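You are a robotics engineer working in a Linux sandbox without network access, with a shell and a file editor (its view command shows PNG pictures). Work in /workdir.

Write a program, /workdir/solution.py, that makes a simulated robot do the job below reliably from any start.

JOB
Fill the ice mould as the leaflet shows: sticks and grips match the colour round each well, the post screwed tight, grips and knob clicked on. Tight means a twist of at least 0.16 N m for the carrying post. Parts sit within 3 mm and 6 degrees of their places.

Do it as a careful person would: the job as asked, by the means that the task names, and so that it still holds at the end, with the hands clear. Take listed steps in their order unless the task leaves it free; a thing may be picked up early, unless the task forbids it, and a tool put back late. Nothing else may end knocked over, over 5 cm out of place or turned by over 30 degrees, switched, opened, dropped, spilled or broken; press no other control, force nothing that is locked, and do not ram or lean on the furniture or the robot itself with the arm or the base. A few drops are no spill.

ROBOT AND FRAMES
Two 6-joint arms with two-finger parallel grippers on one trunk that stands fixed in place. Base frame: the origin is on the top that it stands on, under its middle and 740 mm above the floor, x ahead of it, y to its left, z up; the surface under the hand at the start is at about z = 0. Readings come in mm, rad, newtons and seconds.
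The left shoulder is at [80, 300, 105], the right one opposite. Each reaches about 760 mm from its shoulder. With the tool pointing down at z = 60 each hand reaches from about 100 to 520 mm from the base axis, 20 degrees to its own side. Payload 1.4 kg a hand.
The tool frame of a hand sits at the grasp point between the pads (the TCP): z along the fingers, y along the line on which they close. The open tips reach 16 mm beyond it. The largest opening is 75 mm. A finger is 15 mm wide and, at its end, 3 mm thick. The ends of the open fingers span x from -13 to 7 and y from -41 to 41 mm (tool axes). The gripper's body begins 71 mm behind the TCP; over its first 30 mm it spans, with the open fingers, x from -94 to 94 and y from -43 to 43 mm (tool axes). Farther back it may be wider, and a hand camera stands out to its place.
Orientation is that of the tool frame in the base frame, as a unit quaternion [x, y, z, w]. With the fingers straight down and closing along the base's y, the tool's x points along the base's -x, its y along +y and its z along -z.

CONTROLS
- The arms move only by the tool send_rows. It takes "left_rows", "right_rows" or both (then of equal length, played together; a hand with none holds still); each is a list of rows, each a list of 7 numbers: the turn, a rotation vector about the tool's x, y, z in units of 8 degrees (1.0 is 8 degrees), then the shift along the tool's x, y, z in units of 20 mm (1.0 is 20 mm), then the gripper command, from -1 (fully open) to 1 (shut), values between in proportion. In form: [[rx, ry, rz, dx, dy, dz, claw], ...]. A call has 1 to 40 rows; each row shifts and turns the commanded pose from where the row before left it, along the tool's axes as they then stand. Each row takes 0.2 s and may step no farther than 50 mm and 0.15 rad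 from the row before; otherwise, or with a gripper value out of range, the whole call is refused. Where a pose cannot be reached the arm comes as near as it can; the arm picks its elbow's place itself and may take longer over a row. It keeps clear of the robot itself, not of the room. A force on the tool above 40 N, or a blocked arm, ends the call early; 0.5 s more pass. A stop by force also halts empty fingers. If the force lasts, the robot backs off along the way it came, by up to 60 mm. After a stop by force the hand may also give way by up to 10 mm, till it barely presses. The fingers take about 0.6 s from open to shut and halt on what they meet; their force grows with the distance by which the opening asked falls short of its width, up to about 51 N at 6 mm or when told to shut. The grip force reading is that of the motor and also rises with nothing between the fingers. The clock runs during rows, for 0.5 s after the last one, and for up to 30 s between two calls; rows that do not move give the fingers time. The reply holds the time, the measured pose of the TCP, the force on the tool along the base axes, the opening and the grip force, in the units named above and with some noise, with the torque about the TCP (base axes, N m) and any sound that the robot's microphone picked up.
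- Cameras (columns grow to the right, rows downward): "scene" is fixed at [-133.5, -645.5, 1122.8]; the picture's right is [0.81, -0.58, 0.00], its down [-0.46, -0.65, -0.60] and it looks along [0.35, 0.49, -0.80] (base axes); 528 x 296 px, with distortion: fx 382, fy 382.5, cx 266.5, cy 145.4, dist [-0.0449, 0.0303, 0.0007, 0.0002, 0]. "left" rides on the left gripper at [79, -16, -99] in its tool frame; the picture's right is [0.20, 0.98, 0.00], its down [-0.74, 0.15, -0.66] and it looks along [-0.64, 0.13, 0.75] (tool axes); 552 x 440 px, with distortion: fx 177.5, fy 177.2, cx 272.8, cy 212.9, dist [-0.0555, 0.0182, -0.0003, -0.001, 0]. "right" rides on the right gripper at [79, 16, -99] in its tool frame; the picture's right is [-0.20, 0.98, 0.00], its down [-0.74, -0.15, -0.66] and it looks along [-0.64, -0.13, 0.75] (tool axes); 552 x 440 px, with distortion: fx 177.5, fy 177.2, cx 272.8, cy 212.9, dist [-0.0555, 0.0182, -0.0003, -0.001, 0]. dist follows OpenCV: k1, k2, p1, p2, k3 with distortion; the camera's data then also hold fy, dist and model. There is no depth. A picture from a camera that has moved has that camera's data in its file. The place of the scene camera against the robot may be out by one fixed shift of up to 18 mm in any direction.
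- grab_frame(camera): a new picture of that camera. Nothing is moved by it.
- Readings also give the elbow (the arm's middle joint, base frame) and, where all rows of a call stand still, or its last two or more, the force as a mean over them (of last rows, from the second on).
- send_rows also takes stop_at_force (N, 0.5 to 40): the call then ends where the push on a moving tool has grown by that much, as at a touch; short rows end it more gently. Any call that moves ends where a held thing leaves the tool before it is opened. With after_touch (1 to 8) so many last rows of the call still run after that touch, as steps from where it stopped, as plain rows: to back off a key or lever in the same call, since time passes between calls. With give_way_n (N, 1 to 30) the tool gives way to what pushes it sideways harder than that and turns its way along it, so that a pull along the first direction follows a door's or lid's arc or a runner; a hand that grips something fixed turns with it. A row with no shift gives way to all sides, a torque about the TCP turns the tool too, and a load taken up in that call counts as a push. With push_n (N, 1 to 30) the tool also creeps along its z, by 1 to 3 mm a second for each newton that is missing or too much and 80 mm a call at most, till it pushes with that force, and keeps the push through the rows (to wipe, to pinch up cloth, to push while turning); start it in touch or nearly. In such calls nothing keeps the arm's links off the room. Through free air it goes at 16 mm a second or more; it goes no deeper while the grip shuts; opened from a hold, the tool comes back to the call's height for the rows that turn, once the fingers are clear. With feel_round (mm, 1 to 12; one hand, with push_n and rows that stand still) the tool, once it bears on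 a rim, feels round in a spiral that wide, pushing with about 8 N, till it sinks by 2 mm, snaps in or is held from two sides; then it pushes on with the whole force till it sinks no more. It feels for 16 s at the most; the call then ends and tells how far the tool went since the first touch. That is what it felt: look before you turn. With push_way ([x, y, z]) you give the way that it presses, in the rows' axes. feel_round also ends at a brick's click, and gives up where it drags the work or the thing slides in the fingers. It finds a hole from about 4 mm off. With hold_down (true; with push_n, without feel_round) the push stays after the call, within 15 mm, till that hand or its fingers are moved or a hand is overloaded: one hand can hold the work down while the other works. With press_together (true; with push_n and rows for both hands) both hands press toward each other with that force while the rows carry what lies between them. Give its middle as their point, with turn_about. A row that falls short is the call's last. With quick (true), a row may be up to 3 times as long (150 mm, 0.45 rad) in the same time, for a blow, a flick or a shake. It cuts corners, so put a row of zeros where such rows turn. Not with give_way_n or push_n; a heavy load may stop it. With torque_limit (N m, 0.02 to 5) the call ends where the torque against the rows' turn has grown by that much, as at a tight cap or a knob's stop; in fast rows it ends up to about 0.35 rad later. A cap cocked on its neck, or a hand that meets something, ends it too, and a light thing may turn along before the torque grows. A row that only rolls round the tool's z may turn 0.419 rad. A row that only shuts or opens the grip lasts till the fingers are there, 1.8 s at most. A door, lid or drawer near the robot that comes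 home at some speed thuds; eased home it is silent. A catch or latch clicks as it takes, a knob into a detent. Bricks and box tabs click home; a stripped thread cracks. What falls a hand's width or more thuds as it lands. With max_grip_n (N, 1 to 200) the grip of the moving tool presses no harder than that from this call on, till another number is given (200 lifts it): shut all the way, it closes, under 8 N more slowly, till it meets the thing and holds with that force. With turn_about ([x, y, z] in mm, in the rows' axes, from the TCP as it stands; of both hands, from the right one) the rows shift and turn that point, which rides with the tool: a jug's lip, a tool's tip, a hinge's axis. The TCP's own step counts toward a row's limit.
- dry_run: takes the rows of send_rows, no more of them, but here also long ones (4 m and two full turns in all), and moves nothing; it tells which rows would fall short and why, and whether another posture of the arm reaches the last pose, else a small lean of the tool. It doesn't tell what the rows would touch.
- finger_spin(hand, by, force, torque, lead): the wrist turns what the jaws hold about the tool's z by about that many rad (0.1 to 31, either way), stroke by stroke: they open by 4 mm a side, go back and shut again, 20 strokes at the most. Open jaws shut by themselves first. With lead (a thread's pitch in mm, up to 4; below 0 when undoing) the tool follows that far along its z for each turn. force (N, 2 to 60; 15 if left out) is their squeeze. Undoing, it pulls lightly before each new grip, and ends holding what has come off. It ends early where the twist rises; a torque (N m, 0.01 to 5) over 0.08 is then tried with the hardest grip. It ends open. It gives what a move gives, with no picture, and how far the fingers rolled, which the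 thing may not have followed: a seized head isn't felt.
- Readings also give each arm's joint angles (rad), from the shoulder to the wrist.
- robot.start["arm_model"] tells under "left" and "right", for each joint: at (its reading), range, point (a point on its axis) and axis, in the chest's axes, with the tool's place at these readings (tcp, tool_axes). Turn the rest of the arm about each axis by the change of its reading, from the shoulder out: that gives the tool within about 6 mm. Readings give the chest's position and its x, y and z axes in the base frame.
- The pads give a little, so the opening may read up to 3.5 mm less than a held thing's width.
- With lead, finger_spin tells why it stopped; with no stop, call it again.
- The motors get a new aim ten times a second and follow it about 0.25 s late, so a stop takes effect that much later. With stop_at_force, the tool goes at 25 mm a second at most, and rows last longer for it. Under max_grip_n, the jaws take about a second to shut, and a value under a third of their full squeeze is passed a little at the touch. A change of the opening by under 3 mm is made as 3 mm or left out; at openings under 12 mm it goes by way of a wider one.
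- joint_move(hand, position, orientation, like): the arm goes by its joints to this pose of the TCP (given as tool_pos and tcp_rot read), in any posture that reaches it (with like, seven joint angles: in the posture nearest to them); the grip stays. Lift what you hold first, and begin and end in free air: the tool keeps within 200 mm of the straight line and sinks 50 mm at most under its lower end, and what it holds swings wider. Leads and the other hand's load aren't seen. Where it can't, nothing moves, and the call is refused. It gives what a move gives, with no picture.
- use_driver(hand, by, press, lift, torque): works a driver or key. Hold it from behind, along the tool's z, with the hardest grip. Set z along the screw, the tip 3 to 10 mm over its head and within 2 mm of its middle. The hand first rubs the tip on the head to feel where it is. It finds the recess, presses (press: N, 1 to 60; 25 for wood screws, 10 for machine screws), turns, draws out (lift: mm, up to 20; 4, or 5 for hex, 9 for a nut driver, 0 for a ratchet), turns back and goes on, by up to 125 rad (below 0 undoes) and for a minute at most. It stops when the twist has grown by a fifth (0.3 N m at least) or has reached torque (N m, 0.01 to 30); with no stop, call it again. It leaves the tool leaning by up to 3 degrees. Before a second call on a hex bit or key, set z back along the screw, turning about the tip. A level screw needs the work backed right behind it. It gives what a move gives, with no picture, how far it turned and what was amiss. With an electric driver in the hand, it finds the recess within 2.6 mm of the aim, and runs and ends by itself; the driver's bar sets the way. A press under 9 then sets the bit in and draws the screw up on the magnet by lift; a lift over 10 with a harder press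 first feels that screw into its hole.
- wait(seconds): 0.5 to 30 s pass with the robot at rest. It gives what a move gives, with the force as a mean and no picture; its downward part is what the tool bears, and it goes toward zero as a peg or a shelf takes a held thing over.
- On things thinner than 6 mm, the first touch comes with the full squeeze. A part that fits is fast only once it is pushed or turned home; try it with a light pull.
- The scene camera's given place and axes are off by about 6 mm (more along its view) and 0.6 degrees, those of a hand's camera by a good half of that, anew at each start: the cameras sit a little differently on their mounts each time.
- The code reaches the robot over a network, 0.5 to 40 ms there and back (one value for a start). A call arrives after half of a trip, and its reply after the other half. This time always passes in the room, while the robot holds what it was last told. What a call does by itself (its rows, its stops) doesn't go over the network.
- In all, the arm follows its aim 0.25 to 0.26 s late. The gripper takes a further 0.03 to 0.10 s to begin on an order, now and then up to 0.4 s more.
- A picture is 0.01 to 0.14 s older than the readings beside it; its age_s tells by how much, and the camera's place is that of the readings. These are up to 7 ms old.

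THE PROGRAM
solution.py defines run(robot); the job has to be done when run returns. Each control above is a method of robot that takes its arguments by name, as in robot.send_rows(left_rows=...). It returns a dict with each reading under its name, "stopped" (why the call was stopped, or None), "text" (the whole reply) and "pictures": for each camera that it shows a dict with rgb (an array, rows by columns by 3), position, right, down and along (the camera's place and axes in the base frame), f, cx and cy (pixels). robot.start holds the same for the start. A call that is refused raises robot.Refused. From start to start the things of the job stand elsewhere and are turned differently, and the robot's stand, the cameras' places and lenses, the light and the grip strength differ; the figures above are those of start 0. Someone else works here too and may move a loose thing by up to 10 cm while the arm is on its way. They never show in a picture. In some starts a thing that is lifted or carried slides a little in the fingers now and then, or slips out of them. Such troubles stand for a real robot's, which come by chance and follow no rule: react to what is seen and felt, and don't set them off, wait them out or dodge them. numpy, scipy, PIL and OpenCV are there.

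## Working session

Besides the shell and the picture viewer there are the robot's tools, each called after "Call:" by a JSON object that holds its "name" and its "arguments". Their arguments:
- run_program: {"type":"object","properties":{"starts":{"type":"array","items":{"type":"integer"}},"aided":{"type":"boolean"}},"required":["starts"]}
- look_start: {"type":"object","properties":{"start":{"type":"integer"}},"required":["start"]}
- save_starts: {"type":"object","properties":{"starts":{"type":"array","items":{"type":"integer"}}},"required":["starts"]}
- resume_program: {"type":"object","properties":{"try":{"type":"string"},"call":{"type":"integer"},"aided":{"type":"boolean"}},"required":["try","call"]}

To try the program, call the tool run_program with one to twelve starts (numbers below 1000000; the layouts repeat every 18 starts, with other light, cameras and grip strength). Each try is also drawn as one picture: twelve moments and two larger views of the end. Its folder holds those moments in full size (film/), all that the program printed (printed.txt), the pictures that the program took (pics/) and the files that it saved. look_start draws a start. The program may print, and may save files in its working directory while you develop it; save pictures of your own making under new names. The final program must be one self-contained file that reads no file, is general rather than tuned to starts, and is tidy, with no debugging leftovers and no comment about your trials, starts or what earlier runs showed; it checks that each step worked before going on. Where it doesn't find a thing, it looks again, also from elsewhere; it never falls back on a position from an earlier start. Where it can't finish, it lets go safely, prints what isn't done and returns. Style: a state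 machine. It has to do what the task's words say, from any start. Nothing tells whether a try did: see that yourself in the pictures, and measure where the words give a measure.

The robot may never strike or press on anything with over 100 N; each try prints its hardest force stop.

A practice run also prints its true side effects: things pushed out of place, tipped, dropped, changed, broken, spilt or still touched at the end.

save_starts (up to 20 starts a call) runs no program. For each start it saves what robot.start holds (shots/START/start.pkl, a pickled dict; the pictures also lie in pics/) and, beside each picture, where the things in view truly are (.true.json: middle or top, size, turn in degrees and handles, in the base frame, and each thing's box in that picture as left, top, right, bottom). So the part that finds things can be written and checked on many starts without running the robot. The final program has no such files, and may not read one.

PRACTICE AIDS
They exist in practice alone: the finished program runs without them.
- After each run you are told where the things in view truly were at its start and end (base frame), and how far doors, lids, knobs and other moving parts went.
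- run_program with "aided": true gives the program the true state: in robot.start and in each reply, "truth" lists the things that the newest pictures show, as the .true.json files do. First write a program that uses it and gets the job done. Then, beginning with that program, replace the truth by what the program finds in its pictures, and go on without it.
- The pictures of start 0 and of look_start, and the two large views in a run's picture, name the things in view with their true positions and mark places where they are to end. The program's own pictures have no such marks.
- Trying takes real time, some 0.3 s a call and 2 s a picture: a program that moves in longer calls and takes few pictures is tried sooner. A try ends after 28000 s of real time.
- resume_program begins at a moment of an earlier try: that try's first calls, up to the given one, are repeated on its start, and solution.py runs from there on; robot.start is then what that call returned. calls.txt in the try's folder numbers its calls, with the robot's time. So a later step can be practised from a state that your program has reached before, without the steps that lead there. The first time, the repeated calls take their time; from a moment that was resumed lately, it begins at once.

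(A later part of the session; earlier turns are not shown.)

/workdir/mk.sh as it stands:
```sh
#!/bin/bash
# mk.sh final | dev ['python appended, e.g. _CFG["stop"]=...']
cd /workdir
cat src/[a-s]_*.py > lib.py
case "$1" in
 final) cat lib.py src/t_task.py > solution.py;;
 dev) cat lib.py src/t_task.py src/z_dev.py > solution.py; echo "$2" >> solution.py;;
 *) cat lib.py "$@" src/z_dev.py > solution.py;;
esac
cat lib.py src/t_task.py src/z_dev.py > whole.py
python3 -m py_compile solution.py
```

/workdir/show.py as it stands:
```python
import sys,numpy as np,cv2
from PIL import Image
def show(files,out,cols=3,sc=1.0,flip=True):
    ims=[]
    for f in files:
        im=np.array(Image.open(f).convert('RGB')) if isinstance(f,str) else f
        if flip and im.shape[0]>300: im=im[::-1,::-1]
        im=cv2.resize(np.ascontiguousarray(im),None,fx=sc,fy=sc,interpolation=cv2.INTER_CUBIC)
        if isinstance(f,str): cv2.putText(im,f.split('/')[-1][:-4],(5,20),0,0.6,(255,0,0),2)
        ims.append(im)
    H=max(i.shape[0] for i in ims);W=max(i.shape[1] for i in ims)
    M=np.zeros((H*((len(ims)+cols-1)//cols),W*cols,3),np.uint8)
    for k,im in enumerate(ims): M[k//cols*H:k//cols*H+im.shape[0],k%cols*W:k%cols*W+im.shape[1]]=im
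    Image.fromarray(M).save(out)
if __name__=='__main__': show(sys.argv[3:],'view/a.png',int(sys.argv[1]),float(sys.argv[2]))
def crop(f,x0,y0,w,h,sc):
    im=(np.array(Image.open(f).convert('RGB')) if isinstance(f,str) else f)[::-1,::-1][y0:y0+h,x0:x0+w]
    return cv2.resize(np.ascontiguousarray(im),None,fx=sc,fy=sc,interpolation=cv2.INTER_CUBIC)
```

```bash
cd /workdir && cat src/z_dev.py off.py j6.py mock.py
```

```text
# ---- dev only
import pickle as _pickle, time as _time, io as _io, glob as _glob, sys as _sys
np.set_printoptions(precision=2,suppress=True,linewidth=200)
_CFG=dict(stop=None,resume=None,patch=None)
class _P(_pickle.Pickler):
    def persistent_id(s,o):
        if isinstance(o,_Rec): return ('robot',)
        if isinstance(o,type) and globals().get(o.__name__) is o and o.__name__ in('Job','Arm','Table','Pose','Part','Block','Site','Move','View','State','Lying'): return ('cls',o.__name__)
        if isinstance(o,np.ndarray) and o.ndim==3 and o.size>1e5: return ('none',)
        if isinstance(o,np.ndarray) and o.ndim==2 and o.size>1e5: return ('mask',np.packbits(o>.5).tobytes(),o.shape)
class _U(_pickle.Unpickler):
    robot=None
    def persistent_load(s,i):
        if i[0]=='mask': return np.unpackbits(np.frombuffer(i[1],np.uint8))[:i[2][0]*i[2][1]].reshape(i[2]).astype(np.float32)
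        return s.robot if i[0]=='robot' else None if i[0]=='none' else globals()[i[1]]
def _dumps(o): b=_io.BytesIO();_P(b).dump(o);return b.getvalue()
def _loads(b,robot=None): u=_U(_io.BytesIO(b));u.robot=robot;return u.load()
class _Rec:
    def __init__(s,robot):
        s._r=robot;s.start=robot.start;s.Refused=robot.Refused;s.f=open('rec.pkl','wb');s.n=0;s.dt=[];_pickle.dump(('start',{},robot.start),s.f);s.truth=robot.start.get('truth');s.t=0;s.last=None
    def note(s,tag,**kw): _pickle.dump(('note',tag,dict(kw,n=s.n)),s.f);s.f.flush()
    def __getattr__(s,name):
        fn=getattr(s._r,name)
        def call(**kw):
            t=_time.time();r=fn(**kw);s.dt.append((name,_time.time()-t,r.get('time')));s.n+=1;_pickle.dump((name,kw,r),s.f);s.f.flush();s.t=r.get('time') or s.t
            if r.get('truth'): s.truth=r['truth']
            ex=[l for l in r.get('text','').split('\n') if l and not l.startswith(('left_','right_','chest','time','taken')) and 'joints allow' not in l]
            if name!='dry_run' and (ex or r.get('stopped')): print('   #%d %s:'%(s.n,name),r.get('stopped'),ex)
            return r
        return call
def _true(job,kind,near):
    """things of a kind near a point, in my block frame (z from the table)"""
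    T=job.robot.truth or [];b=[t for t in T if 'block' in t['name']]
    if b: job.robot.tb=b[0]
    b=job.robot.__dict__.get('tb')
    if not b or job.table.block is None: return None
    B=job.table.block;tb=Block(*b['centre'][:2],B.turn+wrap(np.radians(b['yaw']+120)-B.turn,np.pi/3));G=B.frame()@tb.frame().inverse()
    L=[(G(np.array([*t['centre'][:2],t['foot_top_z'][0]],float)),t['tilt'],t['name']) for t in T if kind in t['name']]
    return min(L,key=lambda l:norm(l[0]-near)) if L else None
def _instrument():
    if 'Job' not in globals(): return
    look=Arm.look
    def _look(s):
        v=look(s);s.robot.note('look',data=_dumps(dict(side=s.side,pose=v.pose,tool=s.pose(),mount=s.mount,load=s.load,q=s.q,play=s.play,gap=s.gap)));return v
    Arm.look=_look
    follow=Arm.follow
    def _follow(s,path,free=True):
        follow(s,path,free);g=s.pose(path[-1]);p=s.pose()
        if not free or norm(p.p-g.p)>4: print('      #%d follow%s err'%(s.robot.n,'' if free else '*'),p.p-g.p,'rot %.0f'%(1000*norm(rotvec(p.R@g.R.T))),'F',s.force,'T',s.torque,'gap',s.gap)
    Arm.follow=_follow
    press=Arm.press
    def _press(s,q,f): press(s,q,f);print('      #%d press'%s.robot.n,f[-1],s.pose().p-s.pose(q).p,'F',s.force,'T',s.torque,s.sounds)
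    Arm.press=_press
    jaws=Arm.jaws
    def _jaws(s,*a): p=s.pose().p;jaws(s,*a);print('      #%d jaws'%s.robot.n,a,'gap',s.gap,'moved',s.pose().p-p,'F',s.force,'T',s.torque)
    Arm.jaws=_jaws
    cal=Arm.calibrate
    def _cal(s,si,f):
        r=cal(s,si,f);print('      cal',len(si),'misfit %.2f'%r[1],r[0].centre,'%.1f'%np.degrees(r[0].turn),s.offsets*1000,s.base(s.foot)[2].round(1));return r
    Arm.calibrate=_cal
    init=Fit.__init__
    def _init(s,view,part,*a,**k):
        init(s,view,part,*a,**k);fr=_sys._getframe(1);who=fr.f_code.co_name
        if who=='refit': who=fr.f_back.f_code.co_name
        if who in('pick','check','fit') or who=='drop_gone' and s.agreed<.5: print('      fit[%s] %s shown %.2f agreed %.2f moved'%(who,part,s.shown,s.agreed),s.part.foot-part.foot)
    Fit.__init__=_init
    sight=Job.sight
    def _sight(s):
        b=s.table.block;v=sight(s);t=''
        if s.arm.load and s.move.site:
            f=s.arm.pose()(s.arm.load.foot);tr=_true(s,s.arm.load.kind,f);t='offset %s'%s.load_offset()+(' true-seen %s tilt %s'%(tr[0]-f,tr[1]) if tr else '')
        print('      #%d sight dblock'%s.robot.n,s.frame.p-b.centre,'tilt',(1000*s.frame.R[:2,2]).round(),t);return v
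    Job.sight=_sight
    def wrapstate(st):
        fn=getattr(Job,st.name.lower())
        def f(s,*a):
            r=s.robot
            if _sys._getframe(1).f_code.co_name=='run':
                r.note('state',state=st.name,job=_dumps(s));m=s.move;x=''
                if st is State.PICK: x='%s %s at %s -> %s merit %.0f lean %.0f'%(m.side,m.part,m.part.foot,m.site or m.spot,m.merit,np.degrees(np.arccos(-m.grasp.R[2,2])))
                if st is not State.CHOOSE: print('#%d t=%.0f %s'%(r.n,r.t,st.name),x)
                if _CFG['stop'] and _CFG['stop'](s,st): return None
            o=fn(s,*a)
            if st is State.SURVEY:
                for p in s.table.loose: print('     ',p,p.foot)
            if st is State.PICK: print('      load',s.arm.load.foot,s.arm.load.axis)
            if st is State.CHECK:
                p=s.table.seated(s.move.site).moved(s.frame);tr=_true(s,p.kind,p.foot)
                if tr: print('      TRUE',tr[2],tr[0]-p.foot,'z',tr[0][2],'tilt',tr[1])
            return o
        setattr(Job,st.name.lower(),f)
    for st in State: wrapstate(st)
def _resumed(rec):
    name,n=_CFG['resume'];f=open(sorted(_glob.glob('/workdir/runs/%s*/rec.pkl'%name))[0],'rb');got=None
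    while True:
        try: x=_pickle.load(f)
        except Exception: break
        if x[:2]==('note','state') and x[2]['n']==n and got is None: got=x[2]
    job=_loads(got['job'],rec);rec.n=n;st=State[got['state']]
    if _CFG['patch']: st=_CFG['patch'](job) or st
    job.run(st)
_run=globals().get('run')
def run(robot):
    import traceback
    t=_time.time();rec=_Rec(robot);out=_sys.stdout;_sys.stdout=open('log.txt','w',buffering=1);_instrument()
    try: _resumed(rec) if _CFG['resume'] else _run(rec)
    except Exception: traceback.print_exc(file=_sys.stdout)
    finally:
        _sys.stdout=out;L=open('log.txt').read().split('\n');print('\n'.join([l[:150] for l in L if re.match(r'[A-Z_]+: |Not done|The mould|\w*Error',l)][-12:]))
        print('real %.0f s, cpu %.0f s, %d calls, sim %.0f s'%(_time.time()-t,_time.process_time(),rec.n,rec.t))
from whole import *
import whole
import pickle,glob,sys,time
from show import show
np.set_printoptions(precision=2,suppress=True,linewidth=200)
class Run:
    def __init__(s,name):
        s.dir=sorted(glob.glob('/workdir/runs/%s/'%name))[0];f=open(s.dir+'rec.pkl','rb');s.calls={};s.looks={};s.states=[];n=None;pend=[]
        while True:
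            try: x=pickle.load(f)
            except Exception: break
            if x[0]=='start': s.start=x[2]
            elif x[0]=='note':
                if n is None: n=x[2]['n']
                if x[1]=='look': s.looks[x[2]['n']]=x[2]['data']
                if x[1]=='state': s.states.append(x[2])
            else: n=(n or 0)+1;s.calls[n]=x
    def job(s,n):
        st=[x for x in s.states if x['n']<=n][-1];j=whole._loads(st['job']);j.state=st['state'];return j
    def view(s,n):
        d=whole._loads(s.looks[n]);r=s.calls[n][2];v=View(r['pictures'][d['side']]);v.__dict__.update(d);v.free*=hand_mask(v,v.mount);v.truth=r.get('truth');v.n=n;return v
    def q(s,n,side): return np.delete(np.array(s.calls[n][2][side+'_joint angles']),2)
    def commands(s,n):
        """joint commands of the rows of call n (valid while never astray)"""
        out=None;cmd={h:forward(h,np.delete(np.array(s.start[h+'_joint angles']),2)) for h in SIDE}
        st=[x for x in s.states if x['n']<n][-1];j=whole._loads(st['job']);cmd={h:a.command for h,a in j.arms.items()}
        for k in range(st['n']+1,n+1):
            name,kw,r=s.calls[k]
            if name=='send_rows':
                h='left' if 'left_rows' in kw else 'right';out=[]
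                for row in kw[h+'_rows']:
                    cmd[h]=cmd[h]@Pose(np.array(row[3:6])*20,rot(np.radians(8)*np.array(row[:3])));out.append(inverse(h,cmd[h]))
        return h,np.array(out)
def draw(v,curves,sc=2,pose=None,box=None,col=(255,0,0)):
    im=cv2.resize(np.clip(v.rgb,0,255).astype(np.uint8),None,fx=sc,fy=sc,interpolation=cv2.INTER_CUBIC)
    for k,X in enumerate(curves):
        if len(X)==0: continue
        uv=v.pixels(X,pose) if X.shape[-1]==3 else X
        for u in uv:
            if abs(u).max()<2000: cv2.circle(im,tuple(np.round(((u+.5)*sc-.5)*8).astype(int)),7,[(255,0,0),(0,255,255),(255,255,0),(0,0,255)][k%4] if col is None else col,-1,cv2.LINE_AA,3)
    if box is not None:
        x,y,w,h=[int(b*sc) for b in box];im=np.pad(im,((h,h),(w,w),(0,0)))[y+h-h//2:y+2*h-h//2,x+w-w//2:x+2*w-w//2]
    return im[::-1,::-1].copy()
def rings(b): return np.repeat(b.well(np.arange(6)),40,0)+RING_RADIUS*np.tile(level(np.arange(40)*np.pi/20),(6,1))
def out(ims,cols=3): show(ims,'/workdir/view/a.png',cols,flip=False)
class Done(BaseException): pass
class Replay:
    class Refused(Exception): pass
    def __init__(s,R,n=0,stop=10**9): s.R,s.start,s.n,s.stop=R,R.start,n,stop
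    def __getattr__(s,name):
        def call(**kw):
            s.n+=1
            if s.n>s.stop or s.n not in s.R.calls: raise Done
            c=s.R.calls[s.n];assert c[0]==name,(s.n,c[0],name);return c[2]
        return call
def replay(R,n0=0,stop=10**9):
    rb=Replay(R,n0,stop)
    if n0: st=[x for x in R.states if x['n']==n0][0];j=whole._loads(st['job'],rb);s=State[st['state']]
    else: j=Job(rb);s=State.START
    try: j.run(s)
    except Done: pass
    return j
from off import *
S=pickle.load(open('j4.pkl','rb'))
def model(d):
    w=d['way'];return w*np.array([7.8,2.5+.0625*d['reach'],19.7,19.7+.066*d['xg'],17.9,15.7]),np.array([.6,1.3-.016*d['reach'],-2.4,2-.074*d['xg'],0,.9])
def ev(ps=.12,pb=2,qc=.1,sc=.7,sq=2.5,qb=0,frame='base',pc=.3):
    K={};E=[]
    for d in S:
        k=(d['st'],d['h'])
        if k not in K: K[k]=[np.zeros(15),np.diag([ps**2]*6+[pb**2]*6+[pc**2]*3)]
        x,P=K[k];f,b=model(d);Ji=np.linalg.inv(d['J'])[:,:3]*1000
        if frame=='tool': Ji=Ji@d['P'].R
        H=np.hstack([np.diag(f),np.eye(6),Ji]);r=d['e']-f-b-H@x;ok=d['ok']
        if ok[1:4].all():
            t=d['J']@(np.where(ok,r,0)/1000);E.append([t[:3]@d['rad'],t[2],t[:3]@np.cross(UP,d['rad']) if ok[[0,4]].all() else np.nan])
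        P=P+np.diag([0]*6+[qb**2]*6+[qc**2]*3);R=Ji@Ji.T*sc**2+np.eye(6)*sq**2
        if ok.any():
            Hh=H[ok];Sg=Hh@P@Hh.T+R[ok][:,ok]
            if r[ok]@np.linalg.solve(Sg,r[ok])<25:
                G=P@Hh.T@np.linalg.inv(Sg);x=x+G@r[ok];P=P-G@Hh@P
        K[k]=[x,P]
    E=np.array(E);return np.nanmean(np.minimum(abs(E),4),0)*1.25,K
print('none',ev(0,0,0,pc=0)[0])
print('scale',ev(.12,0,0,pc=0)[0]);print('scale+bias',ev(.12,2,0,pc=0)[0]);print('scale+walk bias',ev(.12,2,0,qb=.4,pc=0)[0])
for q in (.05,.1,.2,.4):
    for fr in('base','tool'): print(q,fr,ev(qc=q,frame=fr)[0],ev(pb=0,qc=q,frame=fr)[0])
for k,(x,P) in ev()[1].items(): print(k,x)
"""kinematic mock: true layout, no vision"""
import sys,json,glob,pickle,time,numpy as np
src=open('/workdir/lib.py').read()+open('/workdir/src/t_task.py').read()
S={'__name__':'sol'};exec(compile(src,'solution.py','exec'),S);globals().update({k:v for k,v in S.items() if not k.startswith('__')})
np.set_printoptions(precision=2,suppress=True,linewidth=200)
def layout(s,shift=(0,0)):
    T={}
    for f in glob.glob(f'/workdir/shots/{s}/pics/*.true.json'):
        for t in json.load(open(f))['things']: T[(t['name'],tuple(t['centre']))]=t
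    T=list(T.values());b=[t for t in T if 'block' in t['name']][0];B=Block(b['centre'][0]+shift[0],b['centre'][1]+shift[1],np.radians(b['yaw']+120))
    P=[]
    for t in T:
        n=t['name'].split()
        if n[1] in('stick','post','knob'): P.append(Part(n[1],{'cucumber':'green','carrot':'orange','beetroot':'purple'}.get(n[0]),[*t['centre'][:2],4]))
    st=[t for t in T if 'stick' in t['name']][0];R=rot_z(np.radians(st['yaw']+90))
    P+=[Part('tube',None,p.foot+R@[-135,0,0]) for p in P if p.kind=='stick']
    po=[t for t in T if 'post' in t['name']][0];R=rot_z(np.radians(po['yaw']+90));kn=[p for p in P if p.kind=='knob'][0];d=unit(np.array([*po['centre'][:2],4])-kn.foot);e=np.cross(d,UP)
    g=[t for t in T if t['name']=='green grip'][0];g=np.array([*g['centre'][:2],4.])
    for (i,j),c in zip([(0,0),(0,1),(0,-1),(-1,0),(-1,1),(-1,-1)],['green','orange','purple','green','purple','orange']): P.append(Part('grip',c,g+60*i*e+75*j*d))
    return B,P
def body_room(h,p):
    o=[]
    for c,r in (((91,-19*SIDE[h],-82),72),((-1,41,-10),73),((-1,-41,-10),73),((0,59,-55),70),((0,-59,-55),70)):
        for y in (300,-300):
            Q=p(np.array(c,float))-[65,y,0];o.append(np.hypot(norm(Q[:2]),max(Q[2]-99,0))-r)
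    return min(o)
class Robot:
    class Refused(Exception): pass
    def __init__(s,n):
        s.start=pickle.load(open(f'/workdir/shots/{n}/start.pkl','rb'));s.t=0;s.calls=0;s.pics=0
        s.q={h:np.delete(np.array(s.start[h+'_joint angles']),2) for h in SIDE};s.cmd={};s.gap={h:75. for h in SIDE};s.tz=0;s.width=0;s.trace=[]
    def reply(s):
        r=dict(stopped=None,text='')
        for h in SIDE: r.update({h+'_joint angles':np.insert(s.q[h],2,0),h+'_tool_pos':forward(h,s.q[h]).p,h+'_finger_gap':s.gap[h],h+'_contact_force':[0,0,0],h+'_torque':[0,0,s.tz]})
        return r
    def send_rows(s,left_rows=None,right_rows=None,**kw):
        h='left' if left_rows else 'right';rows=left_rows or right_rows;assert len(rows)<=40
        for r in rows:
            assert norm(np.array(r[3:6]))*20<=50 and np.radians(8)*norm(np.array(r[:3]))<=.15,r
            s.cmd[h]=s.cmd[h]@Pose(np.array(r[3:6])*20,rot(np.radians(8)*np.array(r[:3])));c=inverse(h,s.cmd[h])
            if body_room(h,s.cmd[h])<0: print('   BODY',h,s.cmd[h].p,round(body_room(h,s.cmd[h])))
            s.q[h]=np.clip(s.q[h],c-FRICTION,c+FRICTION);s.gap[h]=(1-r[6])*37.5 or s.width
        s.t+=.2*len(rows)+.5+(.5 if kw else 0);s.calls+=1
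        return s.reply()
    def dry_run(s,**kw):
        h='left' if 'left_rows' in kw else 'right';p=s.cmd[h];s.dry=getattr(s,'dry',0)+1
        bad=[]
        for k,r in enumerate(kw[h+'_rows']):
            p=p@Pose(np.array(r[3:6])*20,rot(np.radians(8)*np.array(r[:3])))
            if body_room(h,p)<0: bad.append(str(k+1))
        return dict(text='would fall short: row '+', '.join(bad) if bad else '')
    def joint_move(s,hand,position,orientation,like): s.cmd[hand]=Pose(position,Rotation.from_quat(orientation).as_matrix());return s.reply()
    def grab_frame(s,camera): s.pics+=1;return dict(pictures=s.start['pictures'])
def play(n,shift=(0,0),verbose=False):
    B,P=layout(n,shift);R=Robot(n);job=Job(R);log=[];cpu={}
    for h,a in job.arms.items(): R.cmd[h]=a.command
    vis=[];MARG=Counter()
    def rt(arm,goal,ob):
        t=time.process_time();r=_route(arm,goal,ob);t=time.process_time()-t
        if t>.7: MARG['%s%s'%(state.name,job.move.site and job.move.site.kind)]+=round(t,1)
        return r
    S['route']=rt
    def rings(view,block,solids=(),*a):
        o=np.tile(level(np.arange(60)*np.pi/30),(6,1));pts=np.repeat(block.well(np.arange(6)),60,0)+RING_RADIUS*o
        if job.move.site and job.arm.load: vis.append((int(view.shows(pts,view.pixels(pts),solids,2.).sum()),job.move.site))
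        return B.frame()
    S['fit_rings']=rings;S['find_block']=lambda *a:B.frame();S['fit_fingers']=lambda *a:None
    S['ring_colours']=lambda *a:np.tile(np.eye(3),(2,1));S['fit_load']=lambda v,t,l:l
    class F:
        def __init__(s,v,p,*a,**k): s.part,s.shown,s.agreed=Part(p.kind,p.colour,p.foot,p.axis),1,1
    S['Fit']=F
    def search(views,kind,colour,count,known,block):
        return [p for p in P if (p.kind,p.colour)==(kind,colour) and p not in known and sum(bool(steep(v,p.foot)) for v in views)>=1][:count]
    S['search_parts']=search
    Arm.calibrate=lambda s,*a:(B,0.)
    def press(s,q,f): s.sounds='snap';R.t+=.2*len(f)+.7
    Arm.press=press
    turned=[0]
    def swing(s,load,foot,heading,free=True):
        if not free and heading<s.heading: turned[0]+=s.heading-heading
        R.tz=.4 if turned[0]>25 and not free else 0;_swing(s,load,foot,heading,free)
    Job.swing=swing
    state=State.START
    while state:
        t=time.process_time();t0=R.t
        if state==State.PICK: R.width=job.move.part.gripped_width()
        if state==State.SCREW: R.width=27
        try: new=getattr(job,state.name.lower())()
        except Trouble as e:
            print('   TROUBLE',state.name,e);job.troubles+=1;new=State.RECOVER if job.troubles<4 else State.FINISH
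        c=cpu.setdefault(state.name,[0,0]);c[0]+=time.process_time()-t;c[1]+=R.t-t0
        if state==State.CHOOSE and new==State.PICK:
            m=job.move;log.append('%s%s%s:%d/%d'%(m.part.kind[:2],m.side[0].upper(),m.site.well if m.site else '>',m.merit,np.degrees(np.arccos(-m.grasp.R[2,2]))))
        state=new
    print(n,shift,'sim %.0f cpu %.0f calls %d pics %d'%(R.t,sum(c[0] for c in cpu.values()),R.calls,R.pics),'dry',getattr(R,'dry',0),'margins',dict(MARG),'minvis',[(v,s.kind,s.well) for v,s in sorted(vis,key=lambda t:t[0])[:2]],'\n   ',' '.join(log))
    if verbose: print({k:np.round(v,1).tolist() for k,v in cpu.items()})
_swing=Job.swing;_route=route
if __name__=='__main__':
    for a in sys.argv[1:]:
        a=[int(x) for x in a.split(',')];play(a[0],tuple(a[1:]) or (0,0),len(sys.argv)==2)
```

```bash
cd /workdir && cat j4.py; echo ------; cat h3.py; echo -----; cat h4.py; echo ----; cat h5.py; echo ----; cat h6.py; echo ---; cat v3.py; echo ---; cat v4.py; echo ---; cat s1.py; echo ---; cat ed.py; ls runs | tail -15
```

```text
from off import *
from plot import *
D=pickle.load(open('j1.pkl','rb'))
def feats(d):
    o=[]
    for j in range(6):
        c=d['cmd'][:,j];dc=np.diff(c);nz=np.flatnonzero(abs(dc)>1e-5)
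        if not len(nz): o.append((0,0));continue
        way=np.sign(dc[nz[-1]]);k=nz[-1]
        while k>0 and dc[k-1]*way>=-1e-5: k-=1
        o.append((way,abs(c[-1]-c[k])))
    return np.array(o)
S=[]
for d in D:
    if d['stopped'] or d['state'] in('CLICK','LOWER','SCREW','RECOVER') or len(d['cmd'])<4: continue
    f=feats(d);P,pts,axs=chain(d['h'],d['q']);e=(d['cmd'][-1]-d['q'])*1000
    ok=f[:,1]>np.array([.04,.09,.07,.07,.06,.05])
    if abs(e).max()>65: continue
    rad=np.cross(axs[1],UP);G=P([-44,0,-110.])
    S.append(dict(d,way=f[:,0],ok=ok,e=e,xe=(pts[2]-pts[1])@rad,xp=(pts[3]-pts[2])@rad,xg=(G-pts[3])@rad,J=jacobian(d['h'],d['q'],P.p),rad=rad,reach=(P.p-pts[1])@rad,P=P))
pickle.dump(S,open('j4.pkl','wb'))
def fit(j,fn,name):
    s=[d for d in S if d['ok'][j]];A=np.array([fn(d,d['way'][j]) for d in s]);y=np.array([d['e'][j] for d in s]);w=np.ones(len(y))
    for _ in range(10):
        x=np.linalg.lstsq(A*w[:,None],y*w,rcond=None)[0];r=y-A@x;w=1/np.sqrt(1+(r/8)**2)
    print(j,name,np.round(x,4).tolist(),'mad %.2f'%(1.48*np.median(abs(r))),len(y))
fit(1,lambda d,w:[1,w],'const')
fit(1,lambda d,w:[1,w,d['reach'],w*d['reach']],'reach')
fit(1,lambda d,w:[1,w,d['xe'],w*d['xe'],d['xp'],w*d['xp'],d['xg'],w*d['xg']],'links')
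fit(2,lambda d,w:[1,w],'const')
fit(2,lambda d,w:[1,w,d['xp'],w*d['xp'],d['xg'],w*d['xg']],'links')
fit(3,lambda d,w:[1,w],'const')
fit(3,lambda d,w:[1,w,d['xg'],w*d['xg']],'links')
for j in (0,4,5): fit(j,lambda d,w:[1,w],'const')
fit(0,lambda d,w:[1,w,w*d['reach']],'const')
------
from off import *
# dataset: per hold, the last look before closing, first look with load, looks until first LOWER; true centre in tool frame via the rings
out_=[]
for name in sys.argv[1:]:
    R=Run(name);tb=None;hold=None;prev=None;low=[x['n'] for x in R.states if x['state'] in('LOWER','SET_DOWN')]
    for n in sorted(R.calls):
        T=R.calls[n][2].get('truth') or []
        b=[t for t in T if 'block' in t['name']]
        if b: tb=b[0]
        if n not in R.looks: continue
        d=whole._loads(R.looks[n]);L=d['load']
        if L is None: hold=None;prev=n;continue
        j=R.job(n-1)
        if hold is None: hold=dict(name=name,n=n,load=L,views=[],true=[],solids=[],before=R.view(prev),part=j.move.part,solids0=j.table.solids(j.move.part));out_.append(hold)
        if any(hold['n']<=k<n for k in low) or len(hold['views'])>4: continue
        v=R.view(n);v.rgb=v.rgb.astype(np.float16);v.free=v.free.astype(np.uint8);hold['views'].append(v);v.state=j.state;hold['solids'].append(j.table.solids(j.move.part));c=None
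        if j.state=='ALIGN':
            w=R.view(n);W=hold['load'].moved(w.tool);fr=fit_rings(w,j.table.block,j.table.solids()+[W],3.0,.008)
            if fr is not None:
                B=Block.at(fr);G=fr@Block(*tb['centre'][:2],B.turn+wrap(np.radians(tb['yaw']+120)-B.turn,np.pi/3)).frame().inverse();mid=W.foot+W.axis*W.height/2
                cs=[G(t['centre']) for t in T if L.kind in t['name'] and norm(G(t['centre'])-mid)<15]
                if cs: c=w.tool.inverse()(cs[0])
        hold['true'].append(c)
for h in out_: v=h['before'];v.rgb=v.rgb.astype(np.float16);v.free=v.free.astype(np.uint8)
open('h3.pkl','wb').write(pickle.dumps(out_));print(len(out_))
-----
from off import *
H=pickle.load(open('h3.pkl','rb'))
def f32(v): v.rgb=v.rgb.astype(np.float32);v.free=v.free.astype(np.float32);return v
def frame(L):
    y=np.array([0,1.,0]);return np.array([np.cross(y,L.axis),y,L.axis])
if __name__=='__main__':
  for h in H:
    L=h['load'];T=[t for t in h['true'] if t is not None];F=frame(L);mid=lambda L:L.foot+L.axis*L.height/2
    if not T: continue
    t=np.mean(T,0);v=f32(h['views'][0]);sp=np.vstack([v.tool.R@F.T*[1.5,.4,1.5],np.zeros((3,3))])
    f=Fit(v,L.moved(v.tool),sp,h['solids'][0]);L1=f.part.moved(v.tool.inverse())
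    print(h['name'][4:],h['n'],L,'lean %.0f'%np.degrees(np.arccos(-L.axis[2])),'grasp',(F@(mid(L)-t)).round(1),'refit',(F@(mid(L1)-t)).round(1),'%.2f'%f.agreed,'sd',np.std(T,0).round(1))
----
from h4 import *
ims=[]
for h in H:
    L=h['load']
    if L.kind not in('knob','grip') or not any(t is not None for t in h['true']): continue
    t=np.mean([t for t in h['true'] if t is not None],0);print(L,h['n'],t,L.foot+L.axis*L.height/2)
    T=Part(L.kind,L.colour,t-L.axis*L.height/2+0.8*L.axis,L.axis)
    for v in h['views'][:2]:
        v=f32(v);W=T.moved(v.tool);c=v.pixels(W.foot+W.axis*W.height/2);ims.append(draw(v,[W.outline(v.pose.p,3)[0]],5,box=(c[0],c[1],78,84),col=None))
    v=f32(h['before']);W=T.moved(h['views'][0].tool);W.foot=v.tool(T.foot);W.axis=UP;W2=L.moved(v.tool);c=v.pixels(W.foot+W.axis*W.height/2);print(W.foot,W2.foot)
    ims.append(draw(v,[W.outline(v.pose.p,3)[0],W2.outline(v.pose.p,3)[0]],5,box=(c[0],c[1],78,84),col=None))
out(ims,3)
----
from h4 import *
from scipy.optimize import minimize
def offs(v,W,reach=3):
    P,T,O=W.outline(v.pose.p,1.0);at,nr=v.across(P,T,O);k=v.sees(at);P,at,nr=P[k],at[k],nr[k]
    o,ch=v.profiles(v.rgb,at,nr,reach);e,hh=peaks(o,norm(ch),np.exp(-(o/3)**2/2));k=hh>10
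    return P[k],at[k]+e[k,None]*nr[k],e[k]
SH={'knob':(lambda x:[(x[0]-x[1],0,x[1]),(x[0],x[1],x[2]),(21-x[3],x[2],x[2]+x[3]),(21,x[2]+x[3],31-x[4]),(21-x[4],31-x[4],31)],[14.9,.7,19,1.5,2.2]),
    'grip':(lambda x:[(x[5]-x[0],0,x[0]),(x[5],x[0],x[1]),(x[2],x[1],x[1]+1.5),(x[3],x[1]+1.5,49-x[4]),(x[3]-x[4],49-x[4],49)],[.7,26,19.5,8.4,1,21])}
ims=[]
for h in H:
    L=h['load']
    if L.kind not in SH or not any(t is not None for t in h['true']): continue
    t=np.mean([t for t in h['true'] if t is not None],0);fn,x0=SH[L.kind];V=[f32(v) for v in h['views'][:4]]
    def part(x,v):
        T=Part(L.kind,L.colour,t-L.axis*L.height/2+0.8*L.axis+x[-3:],L.axis);T=T.moved(v.tool);T.shape=fn(x);return T
    x=np.r_[x0,0,0,0.]
    for it in range(3):
        E=[offs(v,part(x,v))[1] for v in V]
        def cost(x):
            c=(x[-3:]**2).sum()/.4**2*3
            for v,e in zip(V,E):
                P,T,O=part(x,v).outline(v.pose.p,1.0);at,nr=v.across(P,T,O);d=e[:,None]-at;i=(d**2).sum(-1).argmin(1);r=(d[np.arange(len(e)),i]*nr[i]).sum(1);c+=np.log1p((r/.5)**2).sum()
            return c
        r=minimize(cost,x,method='Powell',options=dict(xtol=.05,maxfev=400));x=r.x;print(L,x,r.fun,sum(map(len,E)))
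    for v in V[:3]: W=part(x,v);c=v.pixels(W.foot+W.axis*W.height/2);ims.append(draw(v,[W.outline(v.pose.p,3)[0]],5,box=(c[0],c[1],78,88),col=None))
out(ims,3)
---
import re,sys
L=open('runs/%s/log.txt'%sys.argv[1]).read().split('\n');kind=sys.argv[2];on=False;last=''
for i,l in enumerate(L):
    if ' PICK ' in l: on=kind in l;print(l[:140]) if on else 0
    if not on: continue
    if 'sight' in l: last=l
    if l.endswith('LOWER '):
        o=re.search(r'offset (\[.*?\])',last).group(1);nx=[x for x in L[i+1:i+8] if 'follow*' in x or 'sight' in x]
        a=re.search(r'err (\[.*?\]).*F (\[.*?\])',nx[0]);b=re.search(r'offset (\[.*?\])',nx[1]) if len(nx)>1 else None
        print('  ',l.split()[0],'before',o,'err',a.group(1),'F',a.group(2),'after',b and b.group(1))
    if 'press' in l: print('      ',l.strip()[:130])
    if 'TRUE' in l: print(l)
---
from off import *
ims=[]
for a in sys.argv[1:]:
    name,ns=a.split(':');R=Run(name if '_' in name else '019_start'+name)
    for n in map(int,ns.split(',')):
        v=R.view(n);cur=[]
        if v.load: L=v.load.moved(v.tool);cur.append(L.outline(v.pose.p,4)[0])
        c=v.pixels(v.tool([12,0,28.]));im=draw(v,cur,2.5,box=(c[0],c[1],125,135),col=None);cv2.putText(im,'%s:%d'%(name,n),(3,14),0,.5,(255,255,0));ims.append(im)
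out(ims,5)
---
# survey check on recorded views
from off import *
for name in sys.argv[1:]:
    R=Run(name);S=[x for x in R.states];o=[]
    for a,b in zip(S,S[1:]):
        if a['state']!='SURVEY': continue
        j=R.job(a['n']);j=whole._loads(a['job']);V=[R.view(n) for n in R.looks if a['n']<n<=b['n']]
        side=min(TRAY_SIDE[k] for k,_ in j.table.missing());kinds=[k for k in TRAY_SIDE if TRAY_SIDE[k]==side];k0=len(j.table.loose)
        for c in range(2,len(V)+1):
            j.table.search(V[:c],kinds)
            if not any(k in kinds for k,_ in j.table.missing()): break
        j.robot=type('r',(),{})();j.robot.truth=[t for v in V for t in v.truth or []]+R.start['truth'];j.robot.truth=j.robot.truth+[t for t in V[0].truth if 'block' in t['name']]
        E=[norm((whole._true(j,p.kind,p.foot)[0]-p.foot)[:2]) for p in j.table.loose[k0:]]
        o.append('%s %d/%d views, miss %d, err %s'%(side,c,len(V),sum(n for (k,_),n in j.table.missing().items() if k in kinds),np.round(sorted(E)[-2:],1)))
    print(name,' | '.join(o))
---
def sub(f,a,b,n=1):
    import glob
    f=glob.glob('/workdir/src/%s_*.py'%f)[0]
    s=open(f).read();assert s.count(a)>=1,(f,a);open(f,'w').write(s.replace(a,b,n))
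def between(f,a,b,new):
    import glob
    f=glob.glob('/workdir/src/%s_*.py'%f)[0]
    s=open(f).read();i=s.index(a);j=s.index(b,i+1) if b else len(s);open(f,'w').write(s[:i]+new+s[j:])
018_start2
018_start3
018_start5
018_start6
018_start7
019_start0
019_start1
019_start11
019_start13
019_start14
019_start2
019_start3
019_start4
019_start5
019_start8
```

```bash
cd /workdir && ./mk.sh dev && export OMP_NUM_THREADS=1 && time python3 h4.py | awk '{print}' | head -120; python3 - <<'E'
import pickle,numpy as np,sys
sys.path.insert(0,'/workdir')
from off import *
S=pickle.load(open('/workdir/j4.pkl','rb'))
print(np.percentile([d['reach'] for d in S],[0,1,50,99,100]),np.percentile([d['xg'] for d in S],[0,1,10,50,99,100]))
E
```

```text
start0 54 post lean 22 grasp [-0.5  0.   1.2] refit [-0.6  0.1  1.6] 0.77 sd [0.4 0.2 0.3]
start0 136 tube lean 13 grasp [-0.1 -1.1  0.1] refit [-0.2 -0.6  0.2] 0.85 sd [0.3 0.  0.2]
start0 183 tube lean 13 grasp [ 0.3 -0.9  0.8] refit [ 0.  -0.4  1. ] 0.89 sd [0.1 0.3 0.1]
start0 201 tube lean 29 grasp [ 1.4 -0.5  0.3] refit [-0.4 -0.2  1. ] 0.67 sd [0.1 0.1 0.1]
start0 232 tube lean 29 grasp [-0.1 -0.6  1. ] refit [-0.9 -0.3  1.2] 0.94 sd [0.3 0.3 0.2]
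start0 247 tube lean 29 grasp [-0.1 -0.9  1.2] refit [-1.1 -0.5  1.4] 0.94 sd [0.4 0.1 0.3]
start0 269 tube lean 29 grasp [ 0.8 -0.7  0.6] refit [-0.6 -0.5  1.1] 0.77 sd [0.1 0.1 0.2]
start0 286 orange stick lean 26 grasp [ 1.5 -1.3 -0.5] refit [ 1.  -1.4 -0.4] 0.84 sd [0.6 0.2 0. ]
start0 331 green stick lean 30 grasp [-2.5 -0.4  1. ] refit [-1.3 -0.8  0.7] 0.65 sd [0.1 0.2 0.4]
start2 56 post lean 22 grasp [0.9 0.6 3.5] refit [0.4 0.2 3.9] 0.65 sd [0.4 0.  0.2]
start2 124 tube lean 25 grasp [0.4 0.6 4.5] refit [0.1 0.3 4.7] 0.81 sd [0.1 0.4 0.3]
start2 171 tube lean 45 grasp [ 1.  -1.1  1.1] refit [ 0.1 -1.1  1.3] 0.30 sd [0.3 0.4 0.3]
start2 239 tube lean 34 grasp [-0.7  0.1  1.2] refit [-1.7 -0.   1.4] 1.00 sd [0.2 0.3 0.3]
start2 261 tube lean 25 grasp [-0.8  0.1  1.7] refit [-0.4  0.3  1.4] 0.77 sd [0.1 0.1 0.2]
start2 277 tube lean 25 grasp [0.5 0.2 0.2] refit [-0.5  0.1  0.9] 0.85 sd [0.2 0.1 0.2]
start2 296 tube lean 26 grasp [0.4 0.2 0.3] refit [-0.7  0.   1.2] 0.98 sd [0.  0.4 0.2]
start2 316 green stick lean 29 grasp [-0.4 -0.1  0.5] refit [-0.2 -0.1 -0.1] 0.87 sd [0.1 0.2 0.3]
start3 56 post lean 22 grasp [-0.2  0.1  0.9] refit [-0.2  0.4  1. ] 0.83 sd [0.1 0.1 0.1]
start3 144 tube lean 13 grasp [-0.8 -0.3  1.2] refit [-0.5 -0.2  0.7] 0.94 sd [0.1 0.4 0.2]
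start4 69 post lean 14 grasp [ 0.1 -0.2  0.4] refit [ 0.3 -0.4  0.4] 0.78 sd [0.3 0.6 0.3]
start4 138 tube lean 14 grasp [-0.9 -0.3  0.7] refit [-1.1 -0.1  0.9] 0.89 sd [0.3 0.3 0. ]
start4 168 tube lean 46 grasp [-2.7  0.   2.8] refit [-2.6 -0.1  1.7] 0.46 sd [0.2 0.2 0.2]
start4 222 tube lean 46 grasp [-1.   0.4  1.3] refit [-0.4 -0.2  0.6] 0.72 sd [0.4 0.2 0.3]
start4 257 tube lean 34 grasp [0.6 0.1 1.1] refit [0.6 0.3 0.9] 0.75 sd [0.3 0.5 0.1]
start5 60 post lean 21 grasp [-0.  0.  1.] refit [-0.8 -0.8  1.4] 0.81 sd [0.2 0.2 0. ]
start5 164 tube lean 13 grasp [-0.3 -0.1  0.5] refit [-0.5  0.3  0.7] 0.96 sd [0.4 0.1 0.1]
start5 187 tube lean 13 grasp [-0.7  0.   1.5] refit [-0.3  0.2  1.1] 0.89 sd [0.2 0.2 0.3]
start5 209 tube lean 14 grasp [ 0.7 -0.6  0.4] refit [ 0.4 -0.2  0.4] 0.90 sd [0.  0.1 0.2]
start5 231 tube lean 14 grasp [-0.8 -0.2  0.5] refit [-1.   0.1  0.9] 0.94 sd [0.2 0.2 0.3]
start5 248 tube lean 10 grasp [-0.4 -0.9  0.5] refit [ 0.1 -0.9  0.3] 0.94 sd [0.2 0.4 0.5]
start5 270 tube lean 26 grasp [1.3 0.2 0.2] refit [0.5 0.4 0.7] 1.00 sd [0.2 0.3 0.4]
start5 293 orange stick lean 18 grasp [-1.7 -0.1  1.9] refit [-0.9 -0.7  1.2] 0.81 sd [0.1 0.1 0. ]
start5 313 orange stick lean 17 grasp [ 0.2 -0.5  1. ] refit [-0.3 -0.5  0.1] 0.89 sd [0.2 0.2 0.1]
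start8 54 post lean 22 grasp [0.2 0.6 0.8] refit [-0.7 -0.4  1.2] 0.79 sd [0.5 0.1 0.1]
start8 118 tube lean 14 grasp [-1.4 -0.4  0.9] refit [-1.2 -0.6  1.2] 1.00 sd [0.2 0.3 0.3]
start8 141 tube lean 26 grasp [0.2 1.1 0.6] refit [-0.4  0.8  0.7] 1.00 sd [0.1 0.2 0. ]
start8 166 tube lean 33 grasp [ 0.3 -0.2  1.5] refit [-1.1 -0.2  1.4] 0.87 sd [0.1 0.  0.3]
start8 189 tube lean 34 grasp [0.3 0.6 4.6] refit [-0.5  0.8  4.9] 0.59 sd [0.9 0.1 1.3]
start8 214 tube lean 26 grasp [1.  0.3 0.8] refit [0.7 0.5 0.6] 0.92 sd [0.3 0.2 0.4]
start8 233 tube lean 26 grasp [0.6 0.5 0.5] refit [0.5 0.5 0.5] 0.90 sd [0.2 0.3 0.2]
start8 262 orange stick lean 26 grasp [ 0.  -0.1 -0.4] refit [-0.6 -0.4 -1.1] 0.84 sd [0.6 0.1 0.1]
start8 278 green stick lean 18 grasp [-0.9  0.8  0.1] refit [-1.1  0.7  0.1] 0.91 sd [0.2 0.1 0.3]
start8 295 purple stick lean 34 grasp [-0.2 -1.1  0.5] refit [ 0.5 -1.2 -0.2] 0.83 sd [0.  0.4 0.1]
start8 311 purple stick lean 30 grasp [-0.2 -0.2 -0.1] refit [-0.4  0.1 -0.3] 0.97 sd [0.5 0.2 0.4]
start8 335 green stick lean 22 grasp [-1.3 -1.1  1.8] refit [-1.2 -0.6  0.6] 0.90 sd [0.6 0.3 0.3]
start8 353 orange stick lean 22 grasp [-0.2 -0.3  1.2] refit [-0.1 -0.4  0.1] 0.90 sd [0.2 0.2 0.1]
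start11 52 post lean 22 grasp [0.3 0.3 1.1] refit [ 0.3 -0.   1. ] 0.82 sd [0.1 0.1 0.1]
start11 118 tube lean 17 grasp [-1.5 -0.3  0.6] refit [-1.3 -0.2  0.4] 0.88 sd [0.1 0.  0.2]
start11 143 tube lean 17 grasp [-0.4 -0.1  1. ] refit [-0.2 -0.1  0.8] 0.98 sd [0.2 0.1 0.2]
start13 54 post lean 22 grasp [-0.5 -0.   1.3] refit [-0.2  0.1  1.2] 0.85 sd [0.3 0.2 0.2]
start13 133 tube lean 13 grasp [-0.5 -1.3  0.5] refit [-0.2 -1.2  0.3] 0.88 sd [0.2 0.2 0.4]
start13 158 tube lean 13 grasp [-1.1 -0.7  1. ] refit [-0.7 -0.9  0.9] 1.00 sd [0.3 0.3 0.2]
start13 184 tube lean 14 grasp [-0.3 -0.3  0.7] refit [-0.2 -0.4  0.5] 0.87 sd [0.  0.1 0.1]
start13 221 tube lean 14 grasp [-0.5 -0.1  1. ] refit [ 0.  -0.2  0.5] 0.95 sd [0.1 0.2 0.3]
start13 238 tube lean 5 grasp [-0.3 -0.4  0.1] refit [-0.  -0.6 -0.1] 0.99 sd [0.1 0.2 0.1]
start13 253 tube lean 25 grasp [ 0.6  0.4 -0.1] refit [-0.2  0.4  0.3] 0.92 sd [0.2 0.  0.2]
start13 268 orange stick lean 22 grasp [ 1.6 -0.8 -0.3] refit [ 1.1 -1.3 -0.8] 0.80 sd [0.7 0.3 0.6]
start13 290 green stick lean 22 grasp [-0.8 -0.5  1.5] refit [-0.9 -0.5  0.9] 0.90 sd [0.1 0.3 0.2]
start13 308 purple stick lean 18 grasp [ 2.6 -0.6  0.6] refit [ 0.7 -0.1  1. ] 0.67 sd [0.2 0.2 0.2]
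start13 344 purple stick lean 14 grasp [ 1.2  0.1 -0.8] refit [ 0.5  0.3 -2. ] 0.81 sd [0.  0.2 0.2]
start13 360 green stick lean 14 grasp [ 0.6 -0.2  1.4] refit [-0.2 -0.4  1. ] 0.92 sd [0.1 0.2 0. ]
start13 376 orange stick lean 14 grasp [1.  0.6 0. ] refit [ 0.9  0.3 -1.5] 0.89 sd [0.3 0.1 0.3]
start13 493 green grip lean 30 grasp [ 1.9  0.5 -1.6] refit [ 0.9  0.3 -0.1] 1.00 sd [0.1 0.3 0.5]
start13 535 knob lean 30 grasp [ 3.6  0.3 -1.2] refit [ 1.4  0.2 -0.1] 1.00 sd [0.3 0.1 0.3]
start14 56 post lean 22 grasp [ 0.1 -0.   1. ] refit [ 1.2 -0.   1.2] 0.65 sd [0.5 0.4 0. ]
start14 112 tube lean 14 grasp [-0.3  0.7  0.8] refit [-1.   0.4  1.4] 0.94 sd [0.1 0.3 0.5]
start14 131 tube lean 26 grasp [ 0.8 -0.7  0.4] refit [-0.6 -0.8  1.1] 0.98 sd [0.1 0.1 0.4]
start14 161 tube lean 45 grasp [-0.8 -0.3  1.1] refit [-2.6 -0.8  1.2] 0.29 sd [0.3 0.4 0.4]
[ 91.1  129.69 359.86 531.51 544.74] [-45.83  -7.16  18.26  34.58  86.37  98.4 ]
real	0m3.920s
user	0m2.759s
sys	0m1.071s
```

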